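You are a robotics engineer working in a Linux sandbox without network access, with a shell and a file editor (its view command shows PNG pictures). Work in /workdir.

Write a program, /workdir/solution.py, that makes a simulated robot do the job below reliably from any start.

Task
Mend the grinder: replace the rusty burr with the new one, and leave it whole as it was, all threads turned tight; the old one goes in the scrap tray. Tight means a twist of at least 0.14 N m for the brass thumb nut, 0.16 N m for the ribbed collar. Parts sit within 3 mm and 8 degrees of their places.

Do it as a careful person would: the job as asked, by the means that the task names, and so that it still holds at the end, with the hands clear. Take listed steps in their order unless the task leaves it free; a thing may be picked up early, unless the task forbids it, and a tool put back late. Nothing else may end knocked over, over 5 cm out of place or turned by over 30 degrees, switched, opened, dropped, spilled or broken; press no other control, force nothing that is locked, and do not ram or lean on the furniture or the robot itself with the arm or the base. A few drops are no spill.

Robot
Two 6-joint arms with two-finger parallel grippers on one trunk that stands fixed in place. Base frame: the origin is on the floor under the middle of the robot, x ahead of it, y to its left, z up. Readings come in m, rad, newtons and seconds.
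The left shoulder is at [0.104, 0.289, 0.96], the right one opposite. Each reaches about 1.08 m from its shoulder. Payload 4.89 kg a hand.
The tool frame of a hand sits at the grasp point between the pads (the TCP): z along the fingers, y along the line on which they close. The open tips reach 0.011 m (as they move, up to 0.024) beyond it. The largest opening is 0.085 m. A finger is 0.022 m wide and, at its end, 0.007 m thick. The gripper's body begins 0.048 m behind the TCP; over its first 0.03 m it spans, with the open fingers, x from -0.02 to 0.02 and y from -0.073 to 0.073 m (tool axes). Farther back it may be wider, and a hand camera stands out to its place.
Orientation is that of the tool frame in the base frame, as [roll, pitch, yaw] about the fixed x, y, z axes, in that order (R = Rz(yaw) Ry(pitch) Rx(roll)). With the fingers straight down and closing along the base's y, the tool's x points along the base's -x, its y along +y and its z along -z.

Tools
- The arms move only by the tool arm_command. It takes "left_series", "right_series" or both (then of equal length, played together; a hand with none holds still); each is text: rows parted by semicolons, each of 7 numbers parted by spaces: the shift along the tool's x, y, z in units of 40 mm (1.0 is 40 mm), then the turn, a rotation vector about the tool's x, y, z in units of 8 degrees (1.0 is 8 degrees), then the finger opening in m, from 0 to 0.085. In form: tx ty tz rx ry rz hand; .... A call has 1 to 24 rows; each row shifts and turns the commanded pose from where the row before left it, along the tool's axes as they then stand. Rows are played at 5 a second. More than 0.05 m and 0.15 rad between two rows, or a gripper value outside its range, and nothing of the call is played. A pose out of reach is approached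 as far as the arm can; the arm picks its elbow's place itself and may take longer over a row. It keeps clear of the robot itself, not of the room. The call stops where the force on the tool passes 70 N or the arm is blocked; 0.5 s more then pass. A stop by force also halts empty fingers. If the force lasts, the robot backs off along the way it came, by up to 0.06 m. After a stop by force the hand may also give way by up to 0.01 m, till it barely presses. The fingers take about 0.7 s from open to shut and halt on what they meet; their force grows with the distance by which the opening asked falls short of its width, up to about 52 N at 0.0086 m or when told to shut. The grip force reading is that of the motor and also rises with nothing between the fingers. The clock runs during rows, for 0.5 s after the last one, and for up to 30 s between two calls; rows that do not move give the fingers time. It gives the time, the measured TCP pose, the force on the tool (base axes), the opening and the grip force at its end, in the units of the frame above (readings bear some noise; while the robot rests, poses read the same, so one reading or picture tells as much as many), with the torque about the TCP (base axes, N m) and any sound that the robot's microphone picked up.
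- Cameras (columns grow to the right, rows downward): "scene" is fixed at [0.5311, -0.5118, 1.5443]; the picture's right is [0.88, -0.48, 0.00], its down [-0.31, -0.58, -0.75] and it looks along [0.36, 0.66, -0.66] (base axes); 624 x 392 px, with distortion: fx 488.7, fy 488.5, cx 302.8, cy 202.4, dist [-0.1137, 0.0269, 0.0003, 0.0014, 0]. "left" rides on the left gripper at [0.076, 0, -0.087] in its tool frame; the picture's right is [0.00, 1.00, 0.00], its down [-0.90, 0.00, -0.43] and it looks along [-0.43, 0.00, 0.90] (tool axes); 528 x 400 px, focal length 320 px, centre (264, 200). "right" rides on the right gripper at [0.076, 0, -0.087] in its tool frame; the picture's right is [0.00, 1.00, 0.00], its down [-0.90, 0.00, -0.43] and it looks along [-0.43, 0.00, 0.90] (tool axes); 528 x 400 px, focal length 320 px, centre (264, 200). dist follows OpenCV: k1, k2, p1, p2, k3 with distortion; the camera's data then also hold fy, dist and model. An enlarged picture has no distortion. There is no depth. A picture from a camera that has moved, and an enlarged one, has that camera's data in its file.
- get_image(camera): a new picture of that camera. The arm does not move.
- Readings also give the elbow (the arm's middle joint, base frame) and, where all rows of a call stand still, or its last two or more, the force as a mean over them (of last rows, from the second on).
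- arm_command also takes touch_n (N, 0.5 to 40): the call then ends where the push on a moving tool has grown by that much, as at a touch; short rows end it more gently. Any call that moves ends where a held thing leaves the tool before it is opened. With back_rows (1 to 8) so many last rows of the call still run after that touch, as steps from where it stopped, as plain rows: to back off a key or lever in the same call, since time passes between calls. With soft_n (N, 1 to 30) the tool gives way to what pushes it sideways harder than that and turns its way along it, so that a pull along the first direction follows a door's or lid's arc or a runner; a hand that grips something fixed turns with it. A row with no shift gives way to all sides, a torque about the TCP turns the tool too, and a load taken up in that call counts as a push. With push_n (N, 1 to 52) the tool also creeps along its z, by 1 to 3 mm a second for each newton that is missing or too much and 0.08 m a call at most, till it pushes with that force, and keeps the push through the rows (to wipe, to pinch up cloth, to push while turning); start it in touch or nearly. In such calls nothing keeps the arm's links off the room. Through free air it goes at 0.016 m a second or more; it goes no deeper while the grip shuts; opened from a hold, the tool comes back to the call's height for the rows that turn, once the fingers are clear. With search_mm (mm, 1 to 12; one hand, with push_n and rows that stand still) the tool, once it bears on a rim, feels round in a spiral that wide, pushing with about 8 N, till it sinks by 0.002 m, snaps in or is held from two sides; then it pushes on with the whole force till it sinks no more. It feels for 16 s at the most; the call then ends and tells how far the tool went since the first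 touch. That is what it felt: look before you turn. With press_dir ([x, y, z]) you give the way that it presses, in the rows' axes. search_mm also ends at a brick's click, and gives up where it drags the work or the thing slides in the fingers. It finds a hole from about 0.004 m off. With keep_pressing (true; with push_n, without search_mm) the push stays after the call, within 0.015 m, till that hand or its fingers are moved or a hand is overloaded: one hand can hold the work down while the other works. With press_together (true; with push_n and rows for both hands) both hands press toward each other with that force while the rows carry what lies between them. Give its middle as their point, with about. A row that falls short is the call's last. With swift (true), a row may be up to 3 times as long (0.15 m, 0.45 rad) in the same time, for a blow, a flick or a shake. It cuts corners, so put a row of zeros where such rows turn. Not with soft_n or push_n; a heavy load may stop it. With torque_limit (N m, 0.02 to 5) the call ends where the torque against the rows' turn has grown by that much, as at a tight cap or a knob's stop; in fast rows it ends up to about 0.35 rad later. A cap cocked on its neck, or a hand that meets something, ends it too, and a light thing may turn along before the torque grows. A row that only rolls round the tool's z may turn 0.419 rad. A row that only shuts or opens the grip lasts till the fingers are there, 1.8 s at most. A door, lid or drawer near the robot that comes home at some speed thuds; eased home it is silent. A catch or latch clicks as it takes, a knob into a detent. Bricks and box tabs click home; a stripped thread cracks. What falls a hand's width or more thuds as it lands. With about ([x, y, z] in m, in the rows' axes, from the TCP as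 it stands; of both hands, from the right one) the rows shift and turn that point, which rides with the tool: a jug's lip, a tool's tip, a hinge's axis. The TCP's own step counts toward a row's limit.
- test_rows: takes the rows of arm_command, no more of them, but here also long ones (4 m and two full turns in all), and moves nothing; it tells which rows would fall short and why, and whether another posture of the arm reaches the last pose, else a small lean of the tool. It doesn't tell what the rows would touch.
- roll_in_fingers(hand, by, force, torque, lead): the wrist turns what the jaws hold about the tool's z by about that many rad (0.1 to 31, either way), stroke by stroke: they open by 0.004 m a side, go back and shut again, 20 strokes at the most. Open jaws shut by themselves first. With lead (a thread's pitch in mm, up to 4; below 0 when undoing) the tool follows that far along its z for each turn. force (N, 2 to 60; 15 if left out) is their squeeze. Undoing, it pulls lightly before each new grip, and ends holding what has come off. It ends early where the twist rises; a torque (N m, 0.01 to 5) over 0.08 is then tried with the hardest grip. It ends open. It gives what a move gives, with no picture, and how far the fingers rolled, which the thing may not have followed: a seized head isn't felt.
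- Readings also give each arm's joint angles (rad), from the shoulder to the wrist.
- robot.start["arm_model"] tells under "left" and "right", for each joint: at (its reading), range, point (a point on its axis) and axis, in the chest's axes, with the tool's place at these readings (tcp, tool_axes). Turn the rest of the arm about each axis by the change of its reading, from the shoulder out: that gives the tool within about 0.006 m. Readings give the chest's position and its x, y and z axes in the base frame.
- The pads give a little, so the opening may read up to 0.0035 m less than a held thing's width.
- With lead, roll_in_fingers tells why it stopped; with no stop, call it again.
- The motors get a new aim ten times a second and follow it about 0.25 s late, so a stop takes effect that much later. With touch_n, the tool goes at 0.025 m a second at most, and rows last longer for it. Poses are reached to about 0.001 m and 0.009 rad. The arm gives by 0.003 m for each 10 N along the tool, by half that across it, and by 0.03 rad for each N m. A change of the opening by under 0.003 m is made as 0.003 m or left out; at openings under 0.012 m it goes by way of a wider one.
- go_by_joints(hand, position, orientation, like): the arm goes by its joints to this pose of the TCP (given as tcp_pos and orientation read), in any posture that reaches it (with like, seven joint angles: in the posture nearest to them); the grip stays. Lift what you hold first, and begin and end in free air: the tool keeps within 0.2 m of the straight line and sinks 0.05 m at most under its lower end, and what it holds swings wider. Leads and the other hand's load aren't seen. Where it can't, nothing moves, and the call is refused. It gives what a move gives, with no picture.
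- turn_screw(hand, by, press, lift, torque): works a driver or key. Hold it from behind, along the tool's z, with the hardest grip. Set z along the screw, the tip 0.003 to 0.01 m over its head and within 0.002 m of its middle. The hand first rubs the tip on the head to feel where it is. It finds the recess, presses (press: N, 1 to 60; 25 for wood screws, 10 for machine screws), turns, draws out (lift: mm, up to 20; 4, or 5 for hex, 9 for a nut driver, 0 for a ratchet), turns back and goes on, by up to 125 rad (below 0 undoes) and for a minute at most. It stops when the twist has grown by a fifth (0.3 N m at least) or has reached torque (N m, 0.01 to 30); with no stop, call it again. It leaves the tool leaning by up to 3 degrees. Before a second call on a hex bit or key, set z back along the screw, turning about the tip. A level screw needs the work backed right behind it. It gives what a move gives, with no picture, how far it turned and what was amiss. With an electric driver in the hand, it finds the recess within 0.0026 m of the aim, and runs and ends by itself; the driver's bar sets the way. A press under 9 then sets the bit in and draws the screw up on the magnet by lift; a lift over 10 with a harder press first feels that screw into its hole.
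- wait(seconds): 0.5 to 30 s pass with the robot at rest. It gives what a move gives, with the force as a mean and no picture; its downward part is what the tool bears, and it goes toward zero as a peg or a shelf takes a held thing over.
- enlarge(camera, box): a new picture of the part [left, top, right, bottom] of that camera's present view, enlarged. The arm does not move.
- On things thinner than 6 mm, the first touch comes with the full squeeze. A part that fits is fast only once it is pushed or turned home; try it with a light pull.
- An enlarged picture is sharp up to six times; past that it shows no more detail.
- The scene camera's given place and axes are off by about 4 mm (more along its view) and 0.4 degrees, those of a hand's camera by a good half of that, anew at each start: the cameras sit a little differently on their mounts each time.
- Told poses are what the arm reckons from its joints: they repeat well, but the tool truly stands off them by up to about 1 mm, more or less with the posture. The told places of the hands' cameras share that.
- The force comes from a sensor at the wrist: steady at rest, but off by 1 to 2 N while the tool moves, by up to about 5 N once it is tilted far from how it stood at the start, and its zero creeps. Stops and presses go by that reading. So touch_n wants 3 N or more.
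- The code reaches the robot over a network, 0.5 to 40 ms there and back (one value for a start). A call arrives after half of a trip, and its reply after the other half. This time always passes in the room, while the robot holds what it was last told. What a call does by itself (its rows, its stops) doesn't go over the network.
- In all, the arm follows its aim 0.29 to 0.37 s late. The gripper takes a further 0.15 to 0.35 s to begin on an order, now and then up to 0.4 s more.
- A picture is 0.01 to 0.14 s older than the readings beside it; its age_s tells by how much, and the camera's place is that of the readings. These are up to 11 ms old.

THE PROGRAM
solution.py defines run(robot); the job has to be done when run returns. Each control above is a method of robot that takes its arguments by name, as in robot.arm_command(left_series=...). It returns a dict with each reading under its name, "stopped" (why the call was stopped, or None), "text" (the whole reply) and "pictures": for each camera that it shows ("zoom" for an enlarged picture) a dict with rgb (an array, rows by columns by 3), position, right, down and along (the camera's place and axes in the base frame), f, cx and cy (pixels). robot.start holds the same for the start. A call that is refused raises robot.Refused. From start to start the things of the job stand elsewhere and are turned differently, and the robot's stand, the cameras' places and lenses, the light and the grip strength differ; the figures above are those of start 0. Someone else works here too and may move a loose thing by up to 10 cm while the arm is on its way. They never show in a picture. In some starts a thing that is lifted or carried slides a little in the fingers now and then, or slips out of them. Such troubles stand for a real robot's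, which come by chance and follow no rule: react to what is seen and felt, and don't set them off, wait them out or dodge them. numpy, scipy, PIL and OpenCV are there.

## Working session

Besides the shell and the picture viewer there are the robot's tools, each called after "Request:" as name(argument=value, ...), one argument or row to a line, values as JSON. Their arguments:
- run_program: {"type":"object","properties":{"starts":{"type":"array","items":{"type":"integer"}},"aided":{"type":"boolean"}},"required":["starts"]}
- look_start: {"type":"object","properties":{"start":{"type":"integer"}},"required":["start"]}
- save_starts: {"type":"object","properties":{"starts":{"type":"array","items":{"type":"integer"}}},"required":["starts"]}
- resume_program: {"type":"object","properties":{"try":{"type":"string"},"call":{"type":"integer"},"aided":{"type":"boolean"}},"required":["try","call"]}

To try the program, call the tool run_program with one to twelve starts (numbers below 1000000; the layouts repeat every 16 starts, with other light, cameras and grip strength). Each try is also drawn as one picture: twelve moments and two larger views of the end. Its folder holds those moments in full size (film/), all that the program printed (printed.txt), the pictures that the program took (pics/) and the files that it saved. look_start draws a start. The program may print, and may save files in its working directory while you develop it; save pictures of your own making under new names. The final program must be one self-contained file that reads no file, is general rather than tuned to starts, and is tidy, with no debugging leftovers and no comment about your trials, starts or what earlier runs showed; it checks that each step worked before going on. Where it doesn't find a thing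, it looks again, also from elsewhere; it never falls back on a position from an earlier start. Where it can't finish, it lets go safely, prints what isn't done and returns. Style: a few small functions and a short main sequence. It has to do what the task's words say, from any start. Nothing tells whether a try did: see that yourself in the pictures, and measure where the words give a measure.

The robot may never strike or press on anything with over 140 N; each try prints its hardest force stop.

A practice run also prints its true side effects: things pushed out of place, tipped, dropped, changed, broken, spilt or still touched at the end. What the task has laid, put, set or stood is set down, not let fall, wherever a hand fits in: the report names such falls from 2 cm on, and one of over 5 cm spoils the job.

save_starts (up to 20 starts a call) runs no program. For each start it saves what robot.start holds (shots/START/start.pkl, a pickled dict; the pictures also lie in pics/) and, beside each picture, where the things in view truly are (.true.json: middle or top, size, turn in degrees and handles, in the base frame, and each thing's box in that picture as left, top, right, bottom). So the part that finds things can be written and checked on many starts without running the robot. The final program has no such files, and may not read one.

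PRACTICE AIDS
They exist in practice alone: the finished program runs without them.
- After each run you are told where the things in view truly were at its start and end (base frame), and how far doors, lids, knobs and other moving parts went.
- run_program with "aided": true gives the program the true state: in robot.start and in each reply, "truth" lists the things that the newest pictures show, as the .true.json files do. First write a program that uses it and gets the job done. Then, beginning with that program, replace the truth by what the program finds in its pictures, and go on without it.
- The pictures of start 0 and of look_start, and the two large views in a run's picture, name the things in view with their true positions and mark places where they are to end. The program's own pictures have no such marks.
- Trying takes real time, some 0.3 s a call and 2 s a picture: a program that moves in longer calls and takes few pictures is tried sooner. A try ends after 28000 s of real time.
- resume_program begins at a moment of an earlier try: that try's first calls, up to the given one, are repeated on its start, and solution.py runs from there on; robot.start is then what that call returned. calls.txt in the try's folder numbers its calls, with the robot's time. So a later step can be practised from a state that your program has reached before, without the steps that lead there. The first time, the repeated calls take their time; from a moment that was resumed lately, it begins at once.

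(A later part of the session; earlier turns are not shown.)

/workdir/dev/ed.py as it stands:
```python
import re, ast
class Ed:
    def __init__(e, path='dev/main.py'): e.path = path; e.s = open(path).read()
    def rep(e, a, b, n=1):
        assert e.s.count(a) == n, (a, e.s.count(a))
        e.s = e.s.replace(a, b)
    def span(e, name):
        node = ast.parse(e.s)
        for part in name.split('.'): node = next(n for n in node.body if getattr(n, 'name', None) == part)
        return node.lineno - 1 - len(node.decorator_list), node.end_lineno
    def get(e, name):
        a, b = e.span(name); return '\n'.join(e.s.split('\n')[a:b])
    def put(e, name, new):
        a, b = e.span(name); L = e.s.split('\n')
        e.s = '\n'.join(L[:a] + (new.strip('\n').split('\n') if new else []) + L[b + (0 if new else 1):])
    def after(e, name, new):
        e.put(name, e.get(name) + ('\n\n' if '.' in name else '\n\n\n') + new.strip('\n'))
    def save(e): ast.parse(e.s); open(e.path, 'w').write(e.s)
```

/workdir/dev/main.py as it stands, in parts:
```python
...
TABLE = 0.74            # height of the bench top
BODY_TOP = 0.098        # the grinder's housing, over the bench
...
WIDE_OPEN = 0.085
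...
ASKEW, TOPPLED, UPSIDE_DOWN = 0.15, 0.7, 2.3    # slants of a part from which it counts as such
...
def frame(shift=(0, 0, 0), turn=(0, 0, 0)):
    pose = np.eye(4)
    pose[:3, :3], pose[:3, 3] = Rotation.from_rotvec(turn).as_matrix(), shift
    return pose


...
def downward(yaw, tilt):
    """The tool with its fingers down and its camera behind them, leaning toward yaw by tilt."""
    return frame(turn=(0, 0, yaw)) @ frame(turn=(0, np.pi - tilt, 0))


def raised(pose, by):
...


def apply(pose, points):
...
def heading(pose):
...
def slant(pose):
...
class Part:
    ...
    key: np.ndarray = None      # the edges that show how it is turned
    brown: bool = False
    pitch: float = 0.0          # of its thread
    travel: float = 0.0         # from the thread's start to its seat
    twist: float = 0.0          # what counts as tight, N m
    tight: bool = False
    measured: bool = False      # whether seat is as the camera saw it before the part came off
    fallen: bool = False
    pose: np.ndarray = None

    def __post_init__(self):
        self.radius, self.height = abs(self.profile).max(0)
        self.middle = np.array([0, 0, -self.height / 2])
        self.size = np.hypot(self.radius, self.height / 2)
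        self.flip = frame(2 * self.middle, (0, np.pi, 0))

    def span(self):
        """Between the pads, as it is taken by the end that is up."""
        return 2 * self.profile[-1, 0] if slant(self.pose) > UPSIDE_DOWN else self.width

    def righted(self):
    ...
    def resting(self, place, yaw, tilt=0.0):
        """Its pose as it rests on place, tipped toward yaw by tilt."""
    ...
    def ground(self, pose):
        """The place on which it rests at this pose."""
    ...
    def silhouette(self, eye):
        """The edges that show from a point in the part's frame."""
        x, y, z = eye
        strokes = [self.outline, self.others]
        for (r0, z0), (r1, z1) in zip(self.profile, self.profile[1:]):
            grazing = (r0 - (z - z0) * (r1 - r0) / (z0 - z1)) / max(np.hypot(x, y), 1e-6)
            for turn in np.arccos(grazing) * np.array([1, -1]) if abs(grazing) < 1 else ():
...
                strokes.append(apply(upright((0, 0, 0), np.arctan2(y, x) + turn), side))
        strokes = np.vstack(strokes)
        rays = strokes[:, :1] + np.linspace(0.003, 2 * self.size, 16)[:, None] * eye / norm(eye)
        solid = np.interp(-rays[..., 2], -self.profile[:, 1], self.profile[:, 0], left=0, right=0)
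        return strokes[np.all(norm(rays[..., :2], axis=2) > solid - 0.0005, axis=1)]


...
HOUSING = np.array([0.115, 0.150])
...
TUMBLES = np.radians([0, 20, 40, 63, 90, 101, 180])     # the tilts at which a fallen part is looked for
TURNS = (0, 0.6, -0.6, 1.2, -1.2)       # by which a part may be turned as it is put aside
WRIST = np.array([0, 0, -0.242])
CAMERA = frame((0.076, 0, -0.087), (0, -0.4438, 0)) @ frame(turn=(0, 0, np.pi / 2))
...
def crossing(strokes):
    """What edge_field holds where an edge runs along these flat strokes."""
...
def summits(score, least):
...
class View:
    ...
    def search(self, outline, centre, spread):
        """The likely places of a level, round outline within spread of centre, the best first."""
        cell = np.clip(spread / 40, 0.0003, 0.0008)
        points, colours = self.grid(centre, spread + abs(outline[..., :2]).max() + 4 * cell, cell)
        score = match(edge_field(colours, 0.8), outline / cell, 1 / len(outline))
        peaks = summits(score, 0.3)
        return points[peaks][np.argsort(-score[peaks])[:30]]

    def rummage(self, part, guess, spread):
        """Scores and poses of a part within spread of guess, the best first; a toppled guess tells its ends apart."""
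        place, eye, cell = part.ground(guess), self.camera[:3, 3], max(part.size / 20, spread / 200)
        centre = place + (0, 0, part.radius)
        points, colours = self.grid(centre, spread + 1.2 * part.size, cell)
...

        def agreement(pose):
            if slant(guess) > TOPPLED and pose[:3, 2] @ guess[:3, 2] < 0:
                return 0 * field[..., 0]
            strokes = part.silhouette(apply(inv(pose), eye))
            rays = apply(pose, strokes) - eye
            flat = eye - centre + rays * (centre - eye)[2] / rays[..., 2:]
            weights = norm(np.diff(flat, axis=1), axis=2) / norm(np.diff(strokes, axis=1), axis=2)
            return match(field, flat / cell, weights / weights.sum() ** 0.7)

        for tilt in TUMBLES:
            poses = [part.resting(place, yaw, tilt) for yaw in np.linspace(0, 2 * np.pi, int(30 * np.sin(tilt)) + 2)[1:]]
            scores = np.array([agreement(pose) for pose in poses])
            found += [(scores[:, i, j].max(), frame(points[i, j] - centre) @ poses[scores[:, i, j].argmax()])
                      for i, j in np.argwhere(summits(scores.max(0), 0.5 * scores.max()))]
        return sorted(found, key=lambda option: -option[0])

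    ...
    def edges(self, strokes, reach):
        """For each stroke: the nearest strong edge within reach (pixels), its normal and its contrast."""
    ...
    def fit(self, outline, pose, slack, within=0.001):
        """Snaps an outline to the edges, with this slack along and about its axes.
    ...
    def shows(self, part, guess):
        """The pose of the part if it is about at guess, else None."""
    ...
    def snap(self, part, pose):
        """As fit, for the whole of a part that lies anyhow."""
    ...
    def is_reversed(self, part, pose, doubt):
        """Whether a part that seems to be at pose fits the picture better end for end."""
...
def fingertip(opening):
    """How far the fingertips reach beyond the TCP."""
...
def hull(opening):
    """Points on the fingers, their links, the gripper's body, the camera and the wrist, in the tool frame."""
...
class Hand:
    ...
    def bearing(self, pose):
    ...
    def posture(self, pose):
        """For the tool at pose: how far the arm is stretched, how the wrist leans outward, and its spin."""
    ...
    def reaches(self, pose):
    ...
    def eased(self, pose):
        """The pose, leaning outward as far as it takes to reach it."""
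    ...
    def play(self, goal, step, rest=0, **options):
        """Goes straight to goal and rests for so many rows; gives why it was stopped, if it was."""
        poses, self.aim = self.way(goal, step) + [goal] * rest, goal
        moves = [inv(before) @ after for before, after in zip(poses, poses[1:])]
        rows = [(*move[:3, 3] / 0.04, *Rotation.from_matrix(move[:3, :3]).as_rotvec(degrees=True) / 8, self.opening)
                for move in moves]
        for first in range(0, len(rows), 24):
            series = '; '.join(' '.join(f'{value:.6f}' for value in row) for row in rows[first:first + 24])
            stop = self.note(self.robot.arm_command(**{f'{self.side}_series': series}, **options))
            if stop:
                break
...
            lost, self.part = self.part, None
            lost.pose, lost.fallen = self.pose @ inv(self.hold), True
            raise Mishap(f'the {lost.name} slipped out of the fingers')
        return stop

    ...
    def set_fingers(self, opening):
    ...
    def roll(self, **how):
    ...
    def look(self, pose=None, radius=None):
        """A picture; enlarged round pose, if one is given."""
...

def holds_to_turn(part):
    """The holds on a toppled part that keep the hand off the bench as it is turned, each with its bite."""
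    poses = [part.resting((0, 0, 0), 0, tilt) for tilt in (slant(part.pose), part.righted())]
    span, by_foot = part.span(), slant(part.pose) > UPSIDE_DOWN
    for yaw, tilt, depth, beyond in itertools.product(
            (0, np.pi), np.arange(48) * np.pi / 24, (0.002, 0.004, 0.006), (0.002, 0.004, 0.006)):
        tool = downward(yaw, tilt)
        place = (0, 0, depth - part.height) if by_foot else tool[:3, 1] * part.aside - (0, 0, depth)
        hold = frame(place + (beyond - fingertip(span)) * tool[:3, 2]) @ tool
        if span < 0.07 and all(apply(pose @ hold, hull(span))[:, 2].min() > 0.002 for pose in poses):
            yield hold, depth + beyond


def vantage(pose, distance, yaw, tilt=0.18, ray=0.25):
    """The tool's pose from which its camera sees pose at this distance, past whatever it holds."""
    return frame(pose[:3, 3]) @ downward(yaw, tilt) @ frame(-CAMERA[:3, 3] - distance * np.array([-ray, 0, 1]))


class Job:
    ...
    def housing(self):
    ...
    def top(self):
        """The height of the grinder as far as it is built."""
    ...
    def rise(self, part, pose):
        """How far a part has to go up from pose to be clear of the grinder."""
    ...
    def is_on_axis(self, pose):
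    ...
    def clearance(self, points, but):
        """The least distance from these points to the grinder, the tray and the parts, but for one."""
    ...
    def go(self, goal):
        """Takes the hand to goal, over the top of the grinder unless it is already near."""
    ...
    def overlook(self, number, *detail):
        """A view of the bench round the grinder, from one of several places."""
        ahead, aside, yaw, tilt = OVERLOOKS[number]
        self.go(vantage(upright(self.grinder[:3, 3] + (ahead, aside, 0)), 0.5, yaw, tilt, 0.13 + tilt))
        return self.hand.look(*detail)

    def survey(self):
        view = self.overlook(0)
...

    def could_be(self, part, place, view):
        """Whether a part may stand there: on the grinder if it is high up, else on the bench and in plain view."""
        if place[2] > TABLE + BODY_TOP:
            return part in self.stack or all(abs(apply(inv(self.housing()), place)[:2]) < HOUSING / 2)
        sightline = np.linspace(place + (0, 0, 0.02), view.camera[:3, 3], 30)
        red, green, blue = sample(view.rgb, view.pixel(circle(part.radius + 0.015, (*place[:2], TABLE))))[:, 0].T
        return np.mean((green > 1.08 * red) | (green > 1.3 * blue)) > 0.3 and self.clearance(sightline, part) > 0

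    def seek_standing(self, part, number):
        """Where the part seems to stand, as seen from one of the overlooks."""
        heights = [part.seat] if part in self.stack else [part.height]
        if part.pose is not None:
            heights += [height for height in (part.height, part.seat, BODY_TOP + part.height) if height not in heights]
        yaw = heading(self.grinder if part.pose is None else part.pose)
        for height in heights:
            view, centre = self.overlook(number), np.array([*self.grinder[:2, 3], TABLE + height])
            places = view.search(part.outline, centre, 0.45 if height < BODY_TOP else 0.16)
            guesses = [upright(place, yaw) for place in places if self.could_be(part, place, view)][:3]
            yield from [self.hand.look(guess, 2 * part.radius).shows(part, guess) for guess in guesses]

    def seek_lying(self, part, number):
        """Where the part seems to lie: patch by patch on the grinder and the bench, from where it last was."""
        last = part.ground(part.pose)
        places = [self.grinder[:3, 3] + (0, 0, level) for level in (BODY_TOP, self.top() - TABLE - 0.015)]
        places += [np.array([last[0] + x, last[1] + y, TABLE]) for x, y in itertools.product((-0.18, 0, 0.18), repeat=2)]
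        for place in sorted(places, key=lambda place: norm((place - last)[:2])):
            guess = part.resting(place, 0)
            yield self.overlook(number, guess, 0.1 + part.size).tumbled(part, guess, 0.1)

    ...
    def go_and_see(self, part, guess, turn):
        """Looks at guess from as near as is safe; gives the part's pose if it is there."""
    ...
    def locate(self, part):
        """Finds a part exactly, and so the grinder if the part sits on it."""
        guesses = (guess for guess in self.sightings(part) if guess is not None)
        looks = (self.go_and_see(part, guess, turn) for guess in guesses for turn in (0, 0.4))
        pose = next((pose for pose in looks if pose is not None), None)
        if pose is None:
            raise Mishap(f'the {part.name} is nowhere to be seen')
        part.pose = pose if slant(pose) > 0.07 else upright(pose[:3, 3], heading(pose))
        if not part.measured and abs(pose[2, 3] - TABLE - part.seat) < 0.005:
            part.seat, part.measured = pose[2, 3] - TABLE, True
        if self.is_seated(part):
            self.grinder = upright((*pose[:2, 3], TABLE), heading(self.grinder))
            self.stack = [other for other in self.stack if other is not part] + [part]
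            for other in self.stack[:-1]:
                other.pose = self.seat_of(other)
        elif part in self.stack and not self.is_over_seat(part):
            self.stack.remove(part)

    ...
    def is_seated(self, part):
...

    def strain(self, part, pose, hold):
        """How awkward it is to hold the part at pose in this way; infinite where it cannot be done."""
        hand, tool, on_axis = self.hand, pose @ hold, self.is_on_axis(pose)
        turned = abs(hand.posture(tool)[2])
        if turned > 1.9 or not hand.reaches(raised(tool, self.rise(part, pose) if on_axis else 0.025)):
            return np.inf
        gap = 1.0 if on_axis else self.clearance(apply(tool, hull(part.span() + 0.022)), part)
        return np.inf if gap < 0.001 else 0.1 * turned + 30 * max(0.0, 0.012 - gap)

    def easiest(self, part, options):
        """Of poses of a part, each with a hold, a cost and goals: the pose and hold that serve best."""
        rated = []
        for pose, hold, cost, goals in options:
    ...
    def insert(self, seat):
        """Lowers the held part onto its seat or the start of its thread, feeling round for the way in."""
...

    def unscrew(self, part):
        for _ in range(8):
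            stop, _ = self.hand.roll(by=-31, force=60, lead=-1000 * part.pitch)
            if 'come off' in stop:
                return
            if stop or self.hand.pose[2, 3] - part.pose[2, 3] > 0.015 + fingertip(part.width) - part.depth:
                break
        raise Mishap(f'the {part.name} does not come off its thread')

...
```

```bash
cd /workdir; cat > /tmp/e.py <<'E'
import sys; sys.path.insert(0, 'dev')
from ed import Ed
e = Ed()
e.rep("""        return strokes[np.all(norm(rays[..., :2], axis=2) > solid - 0.0005, axis=1)]
""", """        strokes = strokes[np.all(norm(rays[..., :2], axis=2) > solid - 0.0005, axis=1)]
        cells = np.round(strokes[:, 0] @ np.linalg.svd([eye])[2][1:].T * 15 / self.size)
        return strokes[np.unique(cells, axis=0, return_index=True)[1]]
""")
e.rep("The edges that show from a point in the part's frame.", "The edges that show from a point in the part's frame, evenly thinned out.")
e.put('match', '''
def match(field, strokes):
    """Per pixel of an edge_field, how well flat strokes laid round it (in pixels) agree with the edges."""
    half = int(abs(strokes[..., :2]).max()) + 2
    kernel = np.zeros((2 * half + 1, 2 * half + 1, 2), np.float32)
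    columns, rows = np.round(strokes[:, 0, :2].T).astype(int) + half
    np.add.at(kernel, (rows, columns), crossing(strokes) / len(strokes))
    return sum(cv2.filter2D(field[..., k], -1, kernel[..., k], borderType=cv2.BORDER_CONSTANT) for k in (0, 1))
''')
e.rep("outline / cell, 1 / len(outline))", "outline / cell)")
e.rep("""            strokes = part.silhouette(apply(inv(pose), eye))
            rays = apply(pose, strokes) - eye
            flat = eye - centre + rays * (centre - eye)[2] / rays[..., 2:]
            weights = norm(np.diff(flat, axis=1), axis=2) / norm(np.diff(strokes, axis=1), axis=2)
            return match(field, flat / cell, weights / weights.sum() ** 0.7)
""", """            rays = apply(pose, part.silhouette(apply(inv(pose), eye))) - eye
            return match(field, (eye - centre + rays * (centre - eye)[2] / rays[..., 2:]) / cell) * len(rays) ** 0.3
""")
e.rep("summits(scores.max(0), 0.5 * scores.max())", "summits(scores.max(0), 0.7)")
e.put('View.tumbled', '''
    def tumbled(self, part, guess, spread, may_be):
        """The pose of the part if it lies anyhow within spread of guess and where it may be, else None."""
        starts = ((score, pose) for score, pose in self.rummage(part, guess, spread) if may_be(pose))
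        fits = [(score, *self.snap(part, pose)) for score, pose in itertools.islice(starts, 30)]
        fits = [(score * share, pose) for score, pose, share in fits if share > 0.5 and may_be(pose)]
        if not fits:
            return None
        _, pose = max(fits, key=lambda fit: fit[0])
        if self.is_reversed(part, pose, 0.1):
            pose = pose @ part.flip
        ray, above = pose[:3, 3] - self.camera[:3, 3], part.ground(pose)[2] - TABLE
        return frame(-ray * above / ray[2]) @ pose if above < 0.015 else pose
''')
e.rep("""            lost.pose, lost.fallen = self.pose @ inv(self.hold), True
""", """            lost.fallen = True
            lost.pose = lost.resting((*(self.pose @ inv(self.hold))[:2, 3], TABLE), heading(lost.pose))
""")
e.rep("""0.13 + tilt))
        return""", """0.13 + tilt))
        if not self.hand.part and self.hand.opening < WIDE_OPEN:
            self.hand.set_fingers(WIDE_OPEN)
        return""")
e.rep("def could_be(", "def could_stand(")
e.rep("self.could_be(", "self.could_stand(")
e.after('Job.could_stand', '''
    def could_lie(self, part, pose):
        """Whether a part may lie so: on the grinder, or on the bench and not where another part is."""
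        *place, level = apply(inv(self.housing()), part.ground(pose))
        if all(np.abs(place) < HOUSING / 2):
            return BODY_TOP - 0.015 < level < self.top() - TABLE + 0.015
        return abs(level) < 0.012 and all(norm((other.pose - pose @ frame(part.middle))[:2, 3]) > other.radius
                                          for other in self.parts if other is not part)
''')
e.rep("yield self.overlook(number, guess, 0.1 + part.size).tumbled(part, guess, 0.1)",
      "view = self.overlook(number, guess, 0.1 + part.size)\n            yield view.tumbled(part, guess, 0.1, lambda pose: self.could_lie(part, pose))")
e.put('Job.go_and_see', '''
    def approach(self, part, guess, turn):
        """Takes the camera as near to guess as is safe; tells whether it has a clear view."""
        hand = self.hand
        near, ray = (0.17 + hand.part.height / 2, 0.25 - 2 * hand.part.radius) if hand.part else (0.18, 0.25)
        for distance, more in itertools.product((near, 0.26, 0.36), (0, 0.5, -0.5, 1, -1, 1.6, -1.6)):
            pose = hand.eased(vantage(guess, distance, hand.bearing(guess) + turn + more, ray=ray))
            sightline = np.linspace(apply(pose, CAMERA[:3, 3]), guess[:3, 3], 12)[:-2]
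            if hand.reaches(pose) and min(self.clearance(apply(pose, hull(hand.opening)), part) - 0.015,
                                          self.clearance(sightline, part) - 0.005) > 0:
                self.go(pose)
                return True
        return False

    def inspect(self, part, guess):
        """The exact pose of the part if the camera shows it about at guess, else None."""
        if slant(guess) > ASKEW:
            view, axis = self.hand.look(guess @ frame(part.middle), 1.2 * part.size + 0.015), guess[:3, 2]
            guess = view.tumbled(part, guess, 0.015, lambda pose: pose[:3, 2] @ axis > 0.75 and self.could_lie(part, pose))
            if guess is None or slant(guess) > ASKEW:
                return guess
        view = self.hand.look(guess, 1.2 * part.radius + 0.008)
        pose = view.shows(part, guess)
        if pose is not None and part.fallen and not self.is_on_axis(pose) and view.is_reversed(part, pose, 0.015):
            return pose @ part.flip
        return pose
''')
e.rep("looks = (self.go_and_see(part, guess, turn) for guess in guesses for turn in (0, 0.4))",
      "looks = (self.inspect(part, guess) for guess in guesses for turn in (0, 0.4) if self.approach(part, guess, turn))")
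e.rep("""            if slant(guess) > TOPPLED and pose[:3, 2] @ guess[:3, 2] < 0:
                return 0 * field[..., 0]
""", "")
e.rep("the best first; a toppled guess tells its ends apart.", "the best first.")
e.rep("""        for tilt in TUMBLES:
            poses = [part.resting(place, yaw, tilt) for yaw in np.linspace(0, 2 * np.pi, int(30 * np.sin(tilt)) + 2)[1:]]
""", """        for tilt, side in itertools.product(TUMBLES, (0, np.pi)):
            yaws = heading(guess) + side + np.linspace(-1.5, 1.5, int(15 * np.sin(tilt)) + 1)
            poses = [part.resting(place, yaw, tilt) for yaw in yaws]
""")
e.rep("""    def unscrew(self, part):
""", """    def unscrew(self, part):
        if not self.is_seated(part):        # a thread that has only just caught binds till it is turned in
            self.hand.roll(by=0.6, force=30, lead=1000 * part.pitch)
""")

# holds carry their width and the tilt to which they turn the part
e.put('Part.span', '')
e.put('Part.righted', '')
e.rep("    pose: np.ndarray = None\n\n    def __post", "    pose: np.ndarray = None\n    span: float = 0.0           # between the pads, in the hold planned for it\n    tilt: float = 0.0           # at which it is to be set down\n\n    def __post")
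e.after('Part.__post_init__', '''
    def opening(self):
        return self.span + (0.014 if self.fallen else 0.022)
''')
e.put('hold_on', '''
def hold_at(tips, tool, span):
    """The tool's pose in the frame of a part that it holds, from the place of the fingertips."""
    return frame(tips - fingertip(span) * tool[:3, 2]) @ tool


def holds_from_above(part, tilts):
    """The holds on a standing part, each with its cost."""
    part.span, part.tilt = part.width, 0.0
    for yaw, tilt in itertools.product(np.arange(24) * np.pi / 12, tilts):
        tool, depth = downward(yaw, tilt), part.depth - 0.011 * abs(np.sin(tilt))
        yield hold_at(tool[:3, 1] * part.aside - (0, 0, depth), tool, part.span), 2 * abs(tilt)
''')
e.put('holds_to_turn', '''
def holds_to_turn(part):
    """The holds across the upper end of a toppled part, to turn it till it will settle on its foot or its side."""
    by_foot = slant(part.pose) > UPSIDE_DOWN
    part.span, part.tilt = 2 * part.profile[-1, 0] if by_foot else part.width, max(0.0, slant(part.pose) - 1.25)
    for yaw, tilt, depth, beyond in itertools.product((0, np.pi), np.arange(48) * np.pi / 24, BITES, BITES):
        tool = downward(yaw, tilt)
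        place = (0, 0, depth - part.height) if by_foot else tool[:3, 1] * part.aside - (0, 0, depth)
        yield hold_at(place + beyond * tool[:3, 2], tool, part.span), -60 * (depth + beyond)


def holds_by_the_ends(part):
    """The holds by which a part that lies against something can be taken away from it."""
    part.span, part.tilt = part.height, slant(part.pose)
    for yaw, tilt in itertools.product((-np.pi / 2, np.pi / 2), np.arange(-0.9, 0.7, 0.15)):
        tool = frame(turn=(0, -np.pi / 2, 0)) @ downward(yaw, tilt)
        yield hold_at(part.middle, tool, part.span), 2 * abs(tilt)
''')
e.rep("WRIST = np", "BITES = (0.002, 0.004, 0.006)\nWRIST = np")
e.put('Job.strain', '''
    def strain(self, part, pose, hold):
        """How awkward it is to hold the part at pose in this way; infinite where it cannot be done."""
        hand, tool = self.hand, pose @ hold
        turned, on_axis = abs(hand.posture(tool)[2]), self.is_on_axis(pose) and slant(pose) < TOPPLED
        if turned > 2.9 or not hand.reaches(raised(tool, self.rise(part, pose) if on_axis else 0.025)):
            return np.inf
        if apply(tool, hull(part.span))[:, 2].min() < part.ground(pose)[2] + 0.0019:
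            return np.inf
        gap = 1.0 if on_axis else self.clearance(apply(tool, hull(part.opening())), part)
        return np.inf if gap < 0.001 else 0.1 * turned + 2 * (turned > 1.9) + 30 * max(0.0, 0.012 - gap)
''')
e.put('Job.easiest', '')
e.put('Job.plan', '''
    def plan(self, part, goals, holds=None):
        """The easiest of the holds that serves to take the part and to put it at one of the goals, or None."""
        best, least = None, np.inf
        for hold, cost in holds or holds_from_above(part, [0] if part.pitch else np.arange(0, 0.6, 0.09)):
            cost += self.strain(part, part.pose, hold) + sum(0.3 * (norm(part.pose @ hold - tool) < 0.9) for tool in self.blocked)
            if cost < least:
                cost += min(self.strain(part, goal, hold) for goal in goals)
                best, least = (hold, cost) if cost < least else (best, least)
        return best
''')
e.save()
E
python3 /tmp/e.py; grep -n "span\|\.plan\|righted" dev/main.py
```

```text
102:    span: float = 0.0           # between the pads, in the hold planned for it
112:        return self.span + (0.014 if self.fallen else 0.022)
274:    def sweep(self, outline, pose, spans):
277:        counts = 2 * np.ceil(np.multiply(spans, [1, 1, 1, lever, lever, lever]) / step).astype(int) + 1
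278:        grid = np.array(list(itertools.product(*(np.linspace(-s, s, n) for s, n in zip(spans, counts)))))
510:        if self.part and ('left the tool' in stop or self.read('opening') < self.part.span() - 0.004):
571:def hold_at(tips, tool, span):
573:    return frame(tips - fingertip(span) * tool[:3, 2]) @ tool
578:    part.span, part.tilt = part.width, 0.0
581:        yield hold_at(tool[:3, 1] * part.aside - (0, 0, depth), tool, part.span), 2 * abs(tilt)
587:    part.span, part.tilt = 2 * part.profile[-1, 0] if by_foot else part.width, max(0.0, slant(part.pose) - 1.25)
591:        yield hold_at(place + beyond * tool[:3, 2], tool, part.span), -60 * (depth + beyond)
596:    part.span, part.tilt = part.height, slant(part.pose)
599:        yield hold_at(part.middle, tool, part.span), 2 * abs(tilt)
796:        if apply(tool, hull(part.span))[:, 2].min() < part.ground(pose)[2] + 0.0019:
817:             [part.resting((*place[:2], TABLE + 0.25), yaw + turn, part.righted()) for turn in TURNS])
828:        tips, best, least = np.outer((-1, 1), (0, part.span() / 2 + 0.015, 0)), None, np.inf
831:                spot = part.resting(places[index], heading(part.pose) + turn, part.righted())
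834:                    cost += max(0.0, 0.035 - self.clearance(apply(spot @ hold, hull(part.span() + 0.022)), part))
847:        hand.opening = part.span() + 0.022
862:        if abs(hand.read('opening') - part.span()) > 0.003:
901:        opening = (part.span() if part else hand.read('opening')) + 0.022
920:        hold = self.plan_turn(part) if slant(part.pose) > TOPPLED else self.plan(part, [part.pose])
1041:        spans = [norm((pose[:3, 3] - hand.shoulder)[:2]) for pose in (self.grinder, self.new_burr.pose, self.tray)]
1042:        return max(spans[0] - 0.89, spans[1] - 1.0, spans[2] - 1.04, 0)
1068:            hold = self.plan(part, spots())
1083:                self.reach_for(part, self.plan(part, [part.pose]))
1085:                hold = self.plan(part, self.seats(part))
```

```bash
cd /workdir; wc -l dev/main.py; sed -n 1,420p dev/main.py
```

```text
1121 dev/main.py
"""Mends the coffee grinder: strips it to its shaft, swaps the burr and builds it up again.

Poses are 4x4 matrices in the base frame. A part's pose lies in the middle of its top face.
"""
import itertools
from dataclasses import dataclass

import cv2
import numpy as np
from numpy.linalg import inv, norm
from scipy.spatial.transform import Rotation

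TABLE = 0.74            # height of the bench top
BODY_TOP = 0.098        # the grinder's housing, over the bench
STUD_TOP = 0.136        # the tip of its shaft, over the bench
TRAY_FLOOR = 0.004
TRAY_SIZE = np.array([0.130, 0.104])
WOOD = (0.335, -0.06, -0.275)   # the tint of the side table, against that of the green bench
WIDE_OPEN = 0.085
TRIES = 8
ASKEW, TOPPLED, UPSIDE_DOWN = 0.15, 0.7, 2.3    # slants of a part from which it counts as such


class Mishap(Exception):
    """A step went wrong, and may be tried again."""


# ---------------------------------------------------------------- geometry

def frame(shift=(0, 0, 0), turn=(0, 0, 0)):
    pose = np.eye(4)
    pose[:3, :3], pose[:3, 3] = Rotation.from_rotvec(turn).as_matrix(), shift
    return pose


def upright(place, yaw=0.0):
    return frame(place, (0, 0, yaw))


def downward(yaw, tilt):
    """The tool with its fingers down and its camera behind them, leaning toward yaw by tilt."""
    return frame(turn=(0, 0, yaw)) @ frame(turn=(0, np.pi - tilt, 0))


def raised(pose, by):
    return frame((0, 0, by)) @ pose


def apply(pose, points):
    return points @ pose[:3, :3].T + pose[:3, 3]


def heading(pose):
    return np.arctan2(-pose[0, 1], pose[1, 1])


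def slant(pose):
    return np.arccos(np.clip(pose[2, 2], -1, 1))


def wrap(angle):
    return (angle + np.pi) % (2 * np.pi) - np.pi


def circle(radius, centre=(0, 0, 0), count=60):
    """Outlines are arrays of short strokes, each a pair of points."""
    angles = np.arange(count)[:, None] * 2 * np.pi / count + [0, 0.001]
    return centre + radius * np.stack([np.cos(angles), np.sin(angles), 0 * angles], -1)


def line(start, end, count=10):
    shares = np.linspace(0, 1, count)[:, None, None] + [[0], [0.001]]
    return start + shares * np.subtract(end, start)


def repeated(outline, times):
    return np.vstack([apply(upright((0, 0, 0), 2 * np.pi * k / times), outline) for k in range(times)])


# ---------------------------------------------------------------- the things

@dataclass(eq=False)
class Part:
    name: str
    outline: np.ndarray         # the round edges of its top face
    others: np.ndarray          # the edges of its foot and of its lugs
    profile: np.ndarray         # radius and height of its side, from the top face down
    seat: float                 # its top face over the bench, when fitted
    width: float = 0.0          # between the pads
    depth: float = 0.0          # of the fingertips under its top face
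    aside: float = 0.0          # of the grip from its axis
    ways: int = 1               # in how many turned positions it may be fitted
    key: np.ndarray = None      # the edges that show how it is turned
    brown: bool = False
    pitch: float = 0.0          # of its thread
    travel: float = 0.0         # from the thread's start to its seat
    twist: float = 0.0          # what counts as tight, N m
    tight: bool = False
    measured: bool = False      # whether seat is as the camera saw it before the part came off
    fallen: bool = False
    pose: np.ndarray = None
    span: float = 0.0           # between the pads, in the hold planned for it
    tilt: float = 0.0           # at which it is to be set down

    def __post_init__(self):
        self.radius, self.height = abs(self.profile).max(0)
        self.middle = np.array([0, 0, -self.height / 2])
        self.size = np.hypot(self.radius, self.height / 2)
        self.flip = frame(2 * self.middle, (0, np.pi, 0))

    def opening(self):
        return self.span + (0.014 if self.fallen else 0.022)

    def resting(self, place, yaw, tilt=0.0):
        """Its pose as it rests on place, tipped toward yaw by tilt."""
        lift = ((self.profile - self.middle[1:]) @ (np.sin(tilt), -np.cos(tilt))).max()
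        return raised(upright(place, yaw), lift) @ frame(turn=(0, tilt, 0)) @ frame(-self.middle)

    def ground(self, pose):
        """The place on which it rests at this pose."""
        return apply(pose, self.middle) - apply(self.resting((0, 0, 0), 0, slant(pose)), self.middle)

    def silhouette(self, eye):
        """The edges that show from a point in the part's frame, evenly thinned out."""
        x, y, z = eye
        strokes = [self.outline, self.others]
        for (r0, z0), (r1, z1) in zip(self.profile, self.profile[1:]):
            grazing = (r0 - (z - z0) * (r1 - r0) / (z0 - z1)) / max(np.hypot(x, y), 1e-6)
            for turn in np.arccos(grazing) * np.array([1, -1]) if abs(grazing) < 1 else ():
                side = line((r0, 0, z0), (r1, 0, z1), int(18 * (z0 - z1) / self.radius) + 2)
                strokes.append(apply(upright((0, 0, 0), np.arctan2(y, x) + turn), side))
        strokes = np.vstack(strokes)
        rays = strokes[:, :1] + np.linspace(0.003, 2 * self.size, 16)[:, None] * eye / norm(eye)
        solid = np.interp(-rays[..., 2], -self.profile[:, 1], self.profile[:, 0], left=0, right=0)
        strokes = strokes[np.all(norm(rays[..., :2], axis=2) > solid - 0.0005, axis=1)]
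        cells = np.round(strokes[:, 0] @ np.linalg.svd([eye])[2][1:].T * 15 / self.size)
        return strokes[np.unique(cells, axis=0, return_index=True)[1]]


def shape(top, foot, *profile):
    """A round part's edges and profile, from radii and depths in mm."""
    profile = np.array(profile) * (0.001, -0.001)
    return [np.vstack([circle(0.001 * radius, (0, 0, level), 60 if radius > 5 else 30) for radius in radii])
            for radii, level in ((top, 0), (foot, profile[-1, 1]))] + [profile]


def make_parts():
    """The bare neck, the stack on it from the bottom up, and the new burr."""
    hole = repeated(line((0.00442, -0.0035, 0), (0.00442, 0.0035, 0)), 4)
    corners = [(0.0208, -0.004, -0.011), (0.024, -0.004, -0.011), (0.024, 0.004, -0.011), (0.0208, 0.004, -0.011)]
    lug = np.vstack([line(a, b, 5) for a, b in zip(corners, corners[1:])])
    cone = shape([8.8], [13.5], (8.8, 0), (8.8, 13), (13.2, 25), (13.5, 30))
    burr = dict(seat=0.125, width=0.017, depth=0.013, ways=4, key=hole)
    neck = Part('neck', *shape([23.6, 21.8], [25], (25, 0), (25, 11)), 0.1088)
    nut = Part('thumb nut', *shape([10.5, 3.3], [10.5, 4.4], (10.5, 0), (10.5, 14)), 0.139,
               width=0.0205, depth=0.012, ways=4, brown=True, pitch=0.001, travel=0.0064, twist=0.14)
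    ring = Part('ring burr', *shape([20.4, 15.3], [20.4, 15.3], (20.4, 0), (20.4, 25)), 0.120,
                width=0.039, depth=0.008, ways=2, key=lug)
    ring.others = np.vstack([ring.others, repeated(lug, 2), repeated(lug - (0, 0, 0.007), 2)])
    collar = Part('collar', *shape([28.7, 22.3], [28.7, 25.9], (28.7, 0), (28.7, 37)), 0.1364,
                  width=0.056, depth=0.022, ways=4, pitch=0.002, travel=0.005, twist=0.16)
    collar.outline[60:] -= (0, 0, 0.0014)       # its bore is chamfered
    hopper = Part('hopper', *shape([41.8, 38.8], [20.5], (41.8, 0), (41.8, 30), (21, 56), (20.5, 70)), 0.194,
                  width=0.005, depth=0.025, aside=0.040, brown=True)
    lid = Part('lid', *shape([42.9], [42.9], (42.9, 0), (42.9, 8.5)), 0.1955, width=0.023, depth=-0.003)
    return neck, Part('rusty burr', *cone, brown=True, **burr), nut, ring, collar, hopper, lid, Part('new burr', *cone, **burr)


HOUSING = np.array([0.115, 0.150])
BUTTON = (0, -0.048, BODY_TOP)      # in the grinder's frame, which lies on its axis, at the bench
FINGERTIPS = np.vstack([line(np.multiply(a, (1, side, 1)), np.multiply(b, (1, side, 1)))
                        for side in (1, -1) for a, b in (
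                            ((0.0097, 0.0445, 0.0092), (0.0097, 0.048, 0.0092)),
                            ((-0.006, 0.0427, 0.011), (0.007, 0.0427, 0.011)),
                            ((-0.011, 0.0427, 0.004), (-0.011, 0.0427, -0.008)),
                            ((0.011, 0.0491, 0.007), (0.011, 0.0491, 0.001)))])
OVERLOOKS = ((-0.1, -0.05, 0, 0.2), (0.04, 0, 0, 0), (-0.03, -0.2, 0.3, 0.2), (0, 0.12, -0.6, 0.2))
TUMBLES = np.radians([0, 20, 40, 63, 90, 101, 180])     # the tilts at which a fallen part is looked for
TURNS = (0, 0.6, -0.6, 1.2, -1.2)       # by which a part may be turned as it is put aside
BITES = (0.002, 0.004, 0.006)
WRIST = np.array([0, 0, -0.242])
CAMERA = frame((0.076, 0, -0.087), (0, -0.4438, 0)) @ frame(turn=(0, 0, np.pi / 2))


# ---------------------------------------------------------------- pictures

def sample(image, pixels):
    pixels = pixels.astype(np.float32) - 0.5
    return cv2.remap(image, pixels[..., 0], pixels[..., 1], cv2.INTER_LINEAR, borderValue=(np.nan,) * 3)


def edge_field(image, blur):
    """Per pixel, the direction across an edge as a doubled angle; near zero where there is none."""
    down, right = np.nan_to_num(np.gradient(cv2.GaussianBlur(image, (0, 0), blur), axis=(0, 1)))
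    field = ((right + 1j * down) ** 2).sum(2) / ((right ** 2 + down ** 2).sum(2) + (1.6 / blur) ** 2)
    return np.dstack([field.real, field.imag]).astype(np.float32)


def unshaded(colours):
    """Colours in which shadows and gleams count for little."""
    logs = np.log(colours + 8)
    return 40 * (logs - 0.7 * logs.mean(-1, keepdims=True))


def crossing(strokes):
    """What edge_field holds where an edge runs along these flat strokes."""
    along = (strokes[..., 1, :2] - strokes[..., 0, :2]) @ [1, 1j]
    doubled = -(along / abs(along)) ** 2
    return np.stack([doubled.real, doubled.imag], -1)


def match(field, strokes):
    """Per pixel of an edge_field, how well flat strokes laid round it (in pixels) agree with the edges."""
    half = int(abs(strokes[..., :2]).max()) + 2
    kernel = np.zeros((2 * half + 1, 2 * half + 1, 2), np.float32)
    columns, rows = np.round(strokes[:, 0, :2].T).astype(int) + half
    np.add.at(kernel, (rows, columns), crossing(strokes) / len(strokes))
    return sum(cv2.filter2D(field[..., k], -1, kernel[..., k], borderType=cv2.BORDER_CONSTANT) for k in (0, 1))


def summits(score, least):
    return (score == cv2.dilate(score, np.ones((9, 9)))) & (score > least)


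class View:
    """A picture, with the pose of the camera that took it."""

    def __init__(self, picture, camera):
        self.camera, self.focal = camera, picture['f']
        self.centre = np.array([picture['cx'], picture['cy']])
        self.rgb = cv2.GaussianBlur(picture['rgb'].astype(np.float32), (0, 0), 1.0)

    def pixel(self, points):
        seen = apply(inv(self.camera), points)
        return self.centre + self.focal * seen[..., :2] / seen[..., 2:]

    def scale(self, pose):
        """Pixels per metre at this pose."""
        return self.focal / norm(pose[:3, 3] - self.camera[:3, 3])

    def grid(self, centre, half, cell):
        """A level grid of points round centre, and their colours."""
        steps = np.arange(-round(half / cell), round(half / cell) + 1) * cell
        points = centre + np.stack(np.broadcast_arrays(steps[None], steps[:, None], 0), -1)
        return points, sample(self.rgb, self.pixel(points))

    def search(self, outline, centre, spread):
        """The likely places of a level, round outline within spread of centre, the best first."""
        cell = np.clip(spread / 40, 0.0003, 0.0008)
        points, colours = self.grid(centre, spread + abs(outline[..., :2]).max() + 4 * cell, cell)
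        score = match(edge_field(colours, 0.8), outline / cell)
        peaks = summits(score, 0.3)
        return points[peaks][np.argsort(-score[peaks])[:30]]

    def rummage(self, part, guess, spread):
        """Scores and poses of a part within spread of guess, the best first."""
        place, eye, cell = part.ground(guess), self.camera[:3, 3], max(part.size / 20, spread / 200)
        centre = place + (0, 0, part.radius)
        points, colours = self.grid(centre, spread + 1.2 * part.size, cell)
        field, found = edge_field(unshaded(colours), 1.2), []

        def agreement(pose):
            rays = apply(pose, part.silhouette(apply(inv(pose), eye))) - eye
            return match(field, (eye - centre + rays * (centre - eye)[2] / rays[..., 2:]) / cell) * len(rays) ** 0.3

        for tilt, side in itertools.product(TUMBLES, (0, np.pi)):
            yaws = heading(guess) + side + np.linspace(-1.5, 1.5, int(15 * np.sin(tilt)) + 1)
            poses = [part.resting(place, yaw, tilt) for yaw in yaws]
            scores = np.array([agreement(pose) for pose in poses])
            found += [(scores[:, i, j].max(), frame(points[i, j] - centre) @ poses[scores[:, i, j].argmax()])
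                      for i, j in np.argwhere(summits(scores.max(0), 0.7))]
        return sorted(found, key=lambda option: -option[0])

    def sweep(self, outline, pose, spans):
        """The best of a grid of poses: so far each way along and about the axes of this one."""
        step, lever = 0.0006, norm(outline, axis=2).max()
        counts = 2 * np.ceil(np.multiply(spans, [1, 1, 1, lever, lever, lever]) / step).astype(int) + 1
        grid = np.array(list(itertools.product(*(np.linspace(-s, s, n) for s, n in zip(spans, counts)))))
        turned = np.einsum('gij,nkj->gnki', Rotation.from_rotvec(grid[:, 3:]).as_matrix(), outline)
        strokes = self.pixel(apply(pose, turned + grid[:, None, None, :3]))
        field = edge_field(self.rgb, max(0.5, 0.4 * step * self.scale(pose)))
        score = np.nan_to_num(sample(field, strokes[:, :, 0]) * crossing(strokes)).sum(2).mean(1)
        return pose @ frame(*np.split(grid[score.argmax()], 2))

    def edges(self, strokes, reach):
        """For each stroke: the nearest strong edge within reach (pixels), its normal and its contrast."""
        pixels = self.pixel(strokes)
        along = pixels[:, 1] - pixels[:, 0]
        along /= norm(along, axis=1, keepdims=True)
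        normal, steps = along[:, ::-1] * [1, -1], np.arange(-int(reach) - 3, int(reach) + 4)
        across = pixels[:, :1] + normal[:, None] * steps[:, None]
        profile = sum(sample(self.rgb, across + k * along[:, None]) for k in (-2, 0, 2)) / 3
        slope = np.nan_to_num(norm(profile[:, 2:] - profile[:, :-2], axis=2))
        left, middle, right, steps = slope[:, :-2], slope[:, 1:-1], slope[:, 2:], steps[2:-2]
        peaks = middle * (middle >= np.maximum(left, right))
        best = np.arange(len(strokes)), (peaks * np.exp(-0.5 * (steps / reach) ** 2)).argmax(1)
        between = 0.5 * (left - right)[best] / np.minimum((left + right - 2 * middle)[best], -1e-6)
        return pixels[:, 0] + normal * (steps[best[1]] + between.clip(-1, 1))[:, None], normal, peaks[best]

    def fit(self, outline, pose, slack, within=0.001):
        """Snaps an outline to the edges, with this slack along and about its axes.

        Gives the pose and the share of the outline that lies on an edge.
        """
        change, scale, stiffness = np.zeros(6), self.scale(pose), np.maximum(slack, 1e-5) ** -2.0

        def misses(change):
            placed = apply(pose @ frame(*np.split(change, 2)), outline[:, 0])
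            return ((self.pixel(placed) - found) * normal).sum(1) / scale

        for reach in within * np.array([1, 0.7, 0.5]):
            found, normal, contrast = self.edges(apply(pose @ frame(*np.split(change, 2)), outline), reach * scale)
            for width in reach / np.array([2, 3, 4]):
                miss = misses(change)
                slopes = np.array([misses(change + nudge) - miss for nudge in 1e-5 * np.eye(6)]) / 1e-5
                weights = (np.minimum(contrast / 5, 1) / (1 + (miss / width) ** 2) / 0.0003) ** 2
                change -= np.linalg.solve(slopes * weights @ slopes.T + np.diag(stiffness),
                                          slopes @ (weights * miss) + stiffness * change)
        near = max(0.0002, 0.5 / scale, 0.005 * np.ptp(outline[..., 0]))
        return pose @ frame(*np.split(change, 2)), np.mean((abs(misses(change)) < near) & (contrast > 2))

    def shows(self, part, guess):
        """The pose of the part if it is about at guess, else None."""
        starts = [guess] + [upright(place, heading(guess)) for rise in (0, -0.002, 0.002)
                            for place in self.search(part.outline, raised(guess, rise)[:3, 3], 0.01)[:1]]
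        fits = [self.fit(part.outline, start, (0.005, 0.005, 0.005, 0.05, 0.05, 0)) for start in starts]
        pose, share = next(fit for fit in fits if fit[1] > max(share for _, share in fits) - 0.03)
        if part.key is not None:
            x, y, _ = apply(inv(pose), self.camera[:3, 3])
            pose = self.sweep(part.key, pose @ upright((0, 0, 0), np.arctan2(y, x)), (0, 0, 0, 0, 0, np.pi / part.ways))
            pose, share = self.fit(np.vstack([part.outline, part.key]), pose, (0.005, 0.005, 0.005, 0.05, 0.05, 0.1))
        face = apply(pose, 0.95 * part.outline[None, :60, 0])
        red, _, blue = np.median(np.nan_to_num(sample(self.rgb, self.pixel(face)))[0], axis=0)
        near = norm((pose - guess)[:3, 3]) < 0.015
        return pose if near and share > 0.6 and (red > 1.4 * blue) == part.brown else None

    def snap(self, part, pose):
        """As fit, for the whole of a part that lies anyhow."""
        for within in np.maximum(part.size / np.array([8, 16, 64]), 0.001):
            outline = part.silhouette(apply(inv(pose), self.camera[:3, 3]))
            pose, share = self.fit(outline, pose, (0.005, 0.005, 0.005, 0.1, 0.1, 0.05), within)
        return pose, share

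    def is_reversed(self, part, pose, doubt):
        """Whether a part that seems to be at pose fits the picture better end for end."""
        return self.snap(part, pose @ part.flip)[1] > self.snap(part, pose)[1] + doubt

    def tumbled(self, part, guess, spread, may_be):
        """The pose of the part if it lies anyhow within spread of guess and where it may be, else None."""
        starts = ((score, pose) for score, pose in self.rummage(part, guess, spread) if may_be(pose))
        fits = [(score, *self.snap(part, pose)) for score, pose in itertools.islice(starts, 30)]
        fits = [(score * share, pose) for score, pose, share in fits if share > 0.5 and may_be(pose)]
        if not fits:
            return None
        _, pose = max(fits, key=lambda fit: fit[0])
        if self.is_reversed(part, pose, 0.1):
            pose = pose @ part.flip
        ray, above = pose[:3, 3] - self.camera[:3, 3], part.ground(pose)[2] - TABLE
        return frame(-ray * above / ray[2]) @ pose if above < 0.015 else pose


def find_grinder(picture):
    """Roughly where the grinder stands: the largest red patch in a picture of the scene camera."""
    red, green, blue = np.moveaxis(cv2.GaussianBlur(picture['rgb'].astype(np.float32), (0, 0), 1.0), 2, 0)
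    mask = cv2.morphologyEx(np.uint8(red > 2 * np.maximum(green, blue) + 8), cv2.MORPH_OPEN, np.ones((3, 3)))
    count, _, stats, middles = cv2.connectedComponentsWithStats(mask)
    if count < 2 or stats[1:, cv2.CC_STAT_AREA].max() < 400:
        return None
    lens = np.array([[picture['f'], 0, picture['cx']], [0, picture.get('fy', picture['f']), picture['cy']], [0, 0, 1]])
    middle = middles[1 + stats[1:, cv2.CC_STAT_AREA].argmax()]
    x, y = cv2.undistortPoints(middle[None, None], lens, picture.get('dist')).ravel()
    ray = x * picture['right'] + y * picture['down'] + picture['along']
    place = picture['position'] + ray * (TABLE + 0.7 * BODY_TOP - picture['position'][2]) / ray[2]
    return upright((*place[:2], TABLE), -np.pi / 2)


def find_heading(view, grinder):
    """The grinder's pose, turned to fit the straight edges of its red housing and the place of its button."""
    def redness(colours):
        return (colours[..., 0] - colours[..., 1]) / (colours[..., 0] + colours[..., 1] + 30)

    _, colours = view.grid(grinder[:3, 3] + (0, 0, BODY_TOP), 0.11, 0.001)
    down, right = np.nan_to_num(np.gradient(cv2.GaussianBlur(redness(colours), (0, 0), 2.0)))
    slope = (right + 1j * down)[np.hypot(right, down) > 0.02]
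    yaws = np.radians(np.arange(0, 90, 0.2))
    votes = np.exp(30 * (np.cos(4 * (np.angle(slope) - yaws[:, None])) - 1)) @ abs(slope) ** 2

    def button(pose):
        disc, ring = (np.nan_to_num(redness(sample(view.rgb, view.pixel(apply(pose, circle(radius, BUTTON)))))).mean()
                      for radius in (0.003, 0.013))
        return ring - disc + 0.05 * np.cos(heading(pose) - heading(grinder))

    return max((upright(grinder[:3, 3], yaws[votes.argmax()] + k * np.pi / 2) for k in range(4)), key=button)


def find_tray(view, centre):
    """The pose of the scrap tray's floor: a yellow rectangle of the right size, seen whole."""
    points, colours = view.grid((*centre[:2], TABLE + 0.02), 0.5, 0.002)
    red, green, blue = np.moveaxis(np.nan_to_num(colours), 2, 0)
    yellow = np.uint8((green > 2.2 * blue + 5) & (red > green) & (red < 1.7 * green))
    for contour in cv2.findContours(yellow, cv2.RETR_EXTERNAL, cv2.CHAIN_APPROX_SIMPLE)[0]:
        middle, sides, angle = cv2.minAreaRect(contour)
        if abs(0.002 * np.sort(sides)[::-1] - TRAY_SIZE).max() < 0.018:
            place = points[0, 0, :2] + 0.002 * np.array(middle)
            return upright((*place, TABLE + TRAY_FLOOR), np.radians(angle + 90 * (sides[1] > sides[0])))
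    return None


def find_room(view, centre):
    """Places on the green bench and the wooden table beside it, each with how far it is bare round them."""
    points, colours = view.grid((*centre[:2], TABLE), 0.4, 0.002)
    tint = np.log(np.nan_to_num(colours) + 4)
    tint -= tint.mean(2, keepdims=True)
    tint -= np.median(tint[tint[..., 1] - tint[..., 0] > 0.08], axis=0)
    room = np.zeros(tint.shape[:2])
    for shade, spread in ((0, 0.09), (WOOD, 0.05)):
        bare = np.pad(np.uint8(norm(tint - shade, axis=2) < spread), 1)
        for rim in cv2.findContours(bare, cv2.RETR_EXTERNAL, cv2.CHAIN_APPROX_SIMPLE)[0]:
            if cv2.contourArea(rim) > 6000:
                top = cv2.fillConvexPoly(0 * bare, cv2.convexHull(rim), 1)
```

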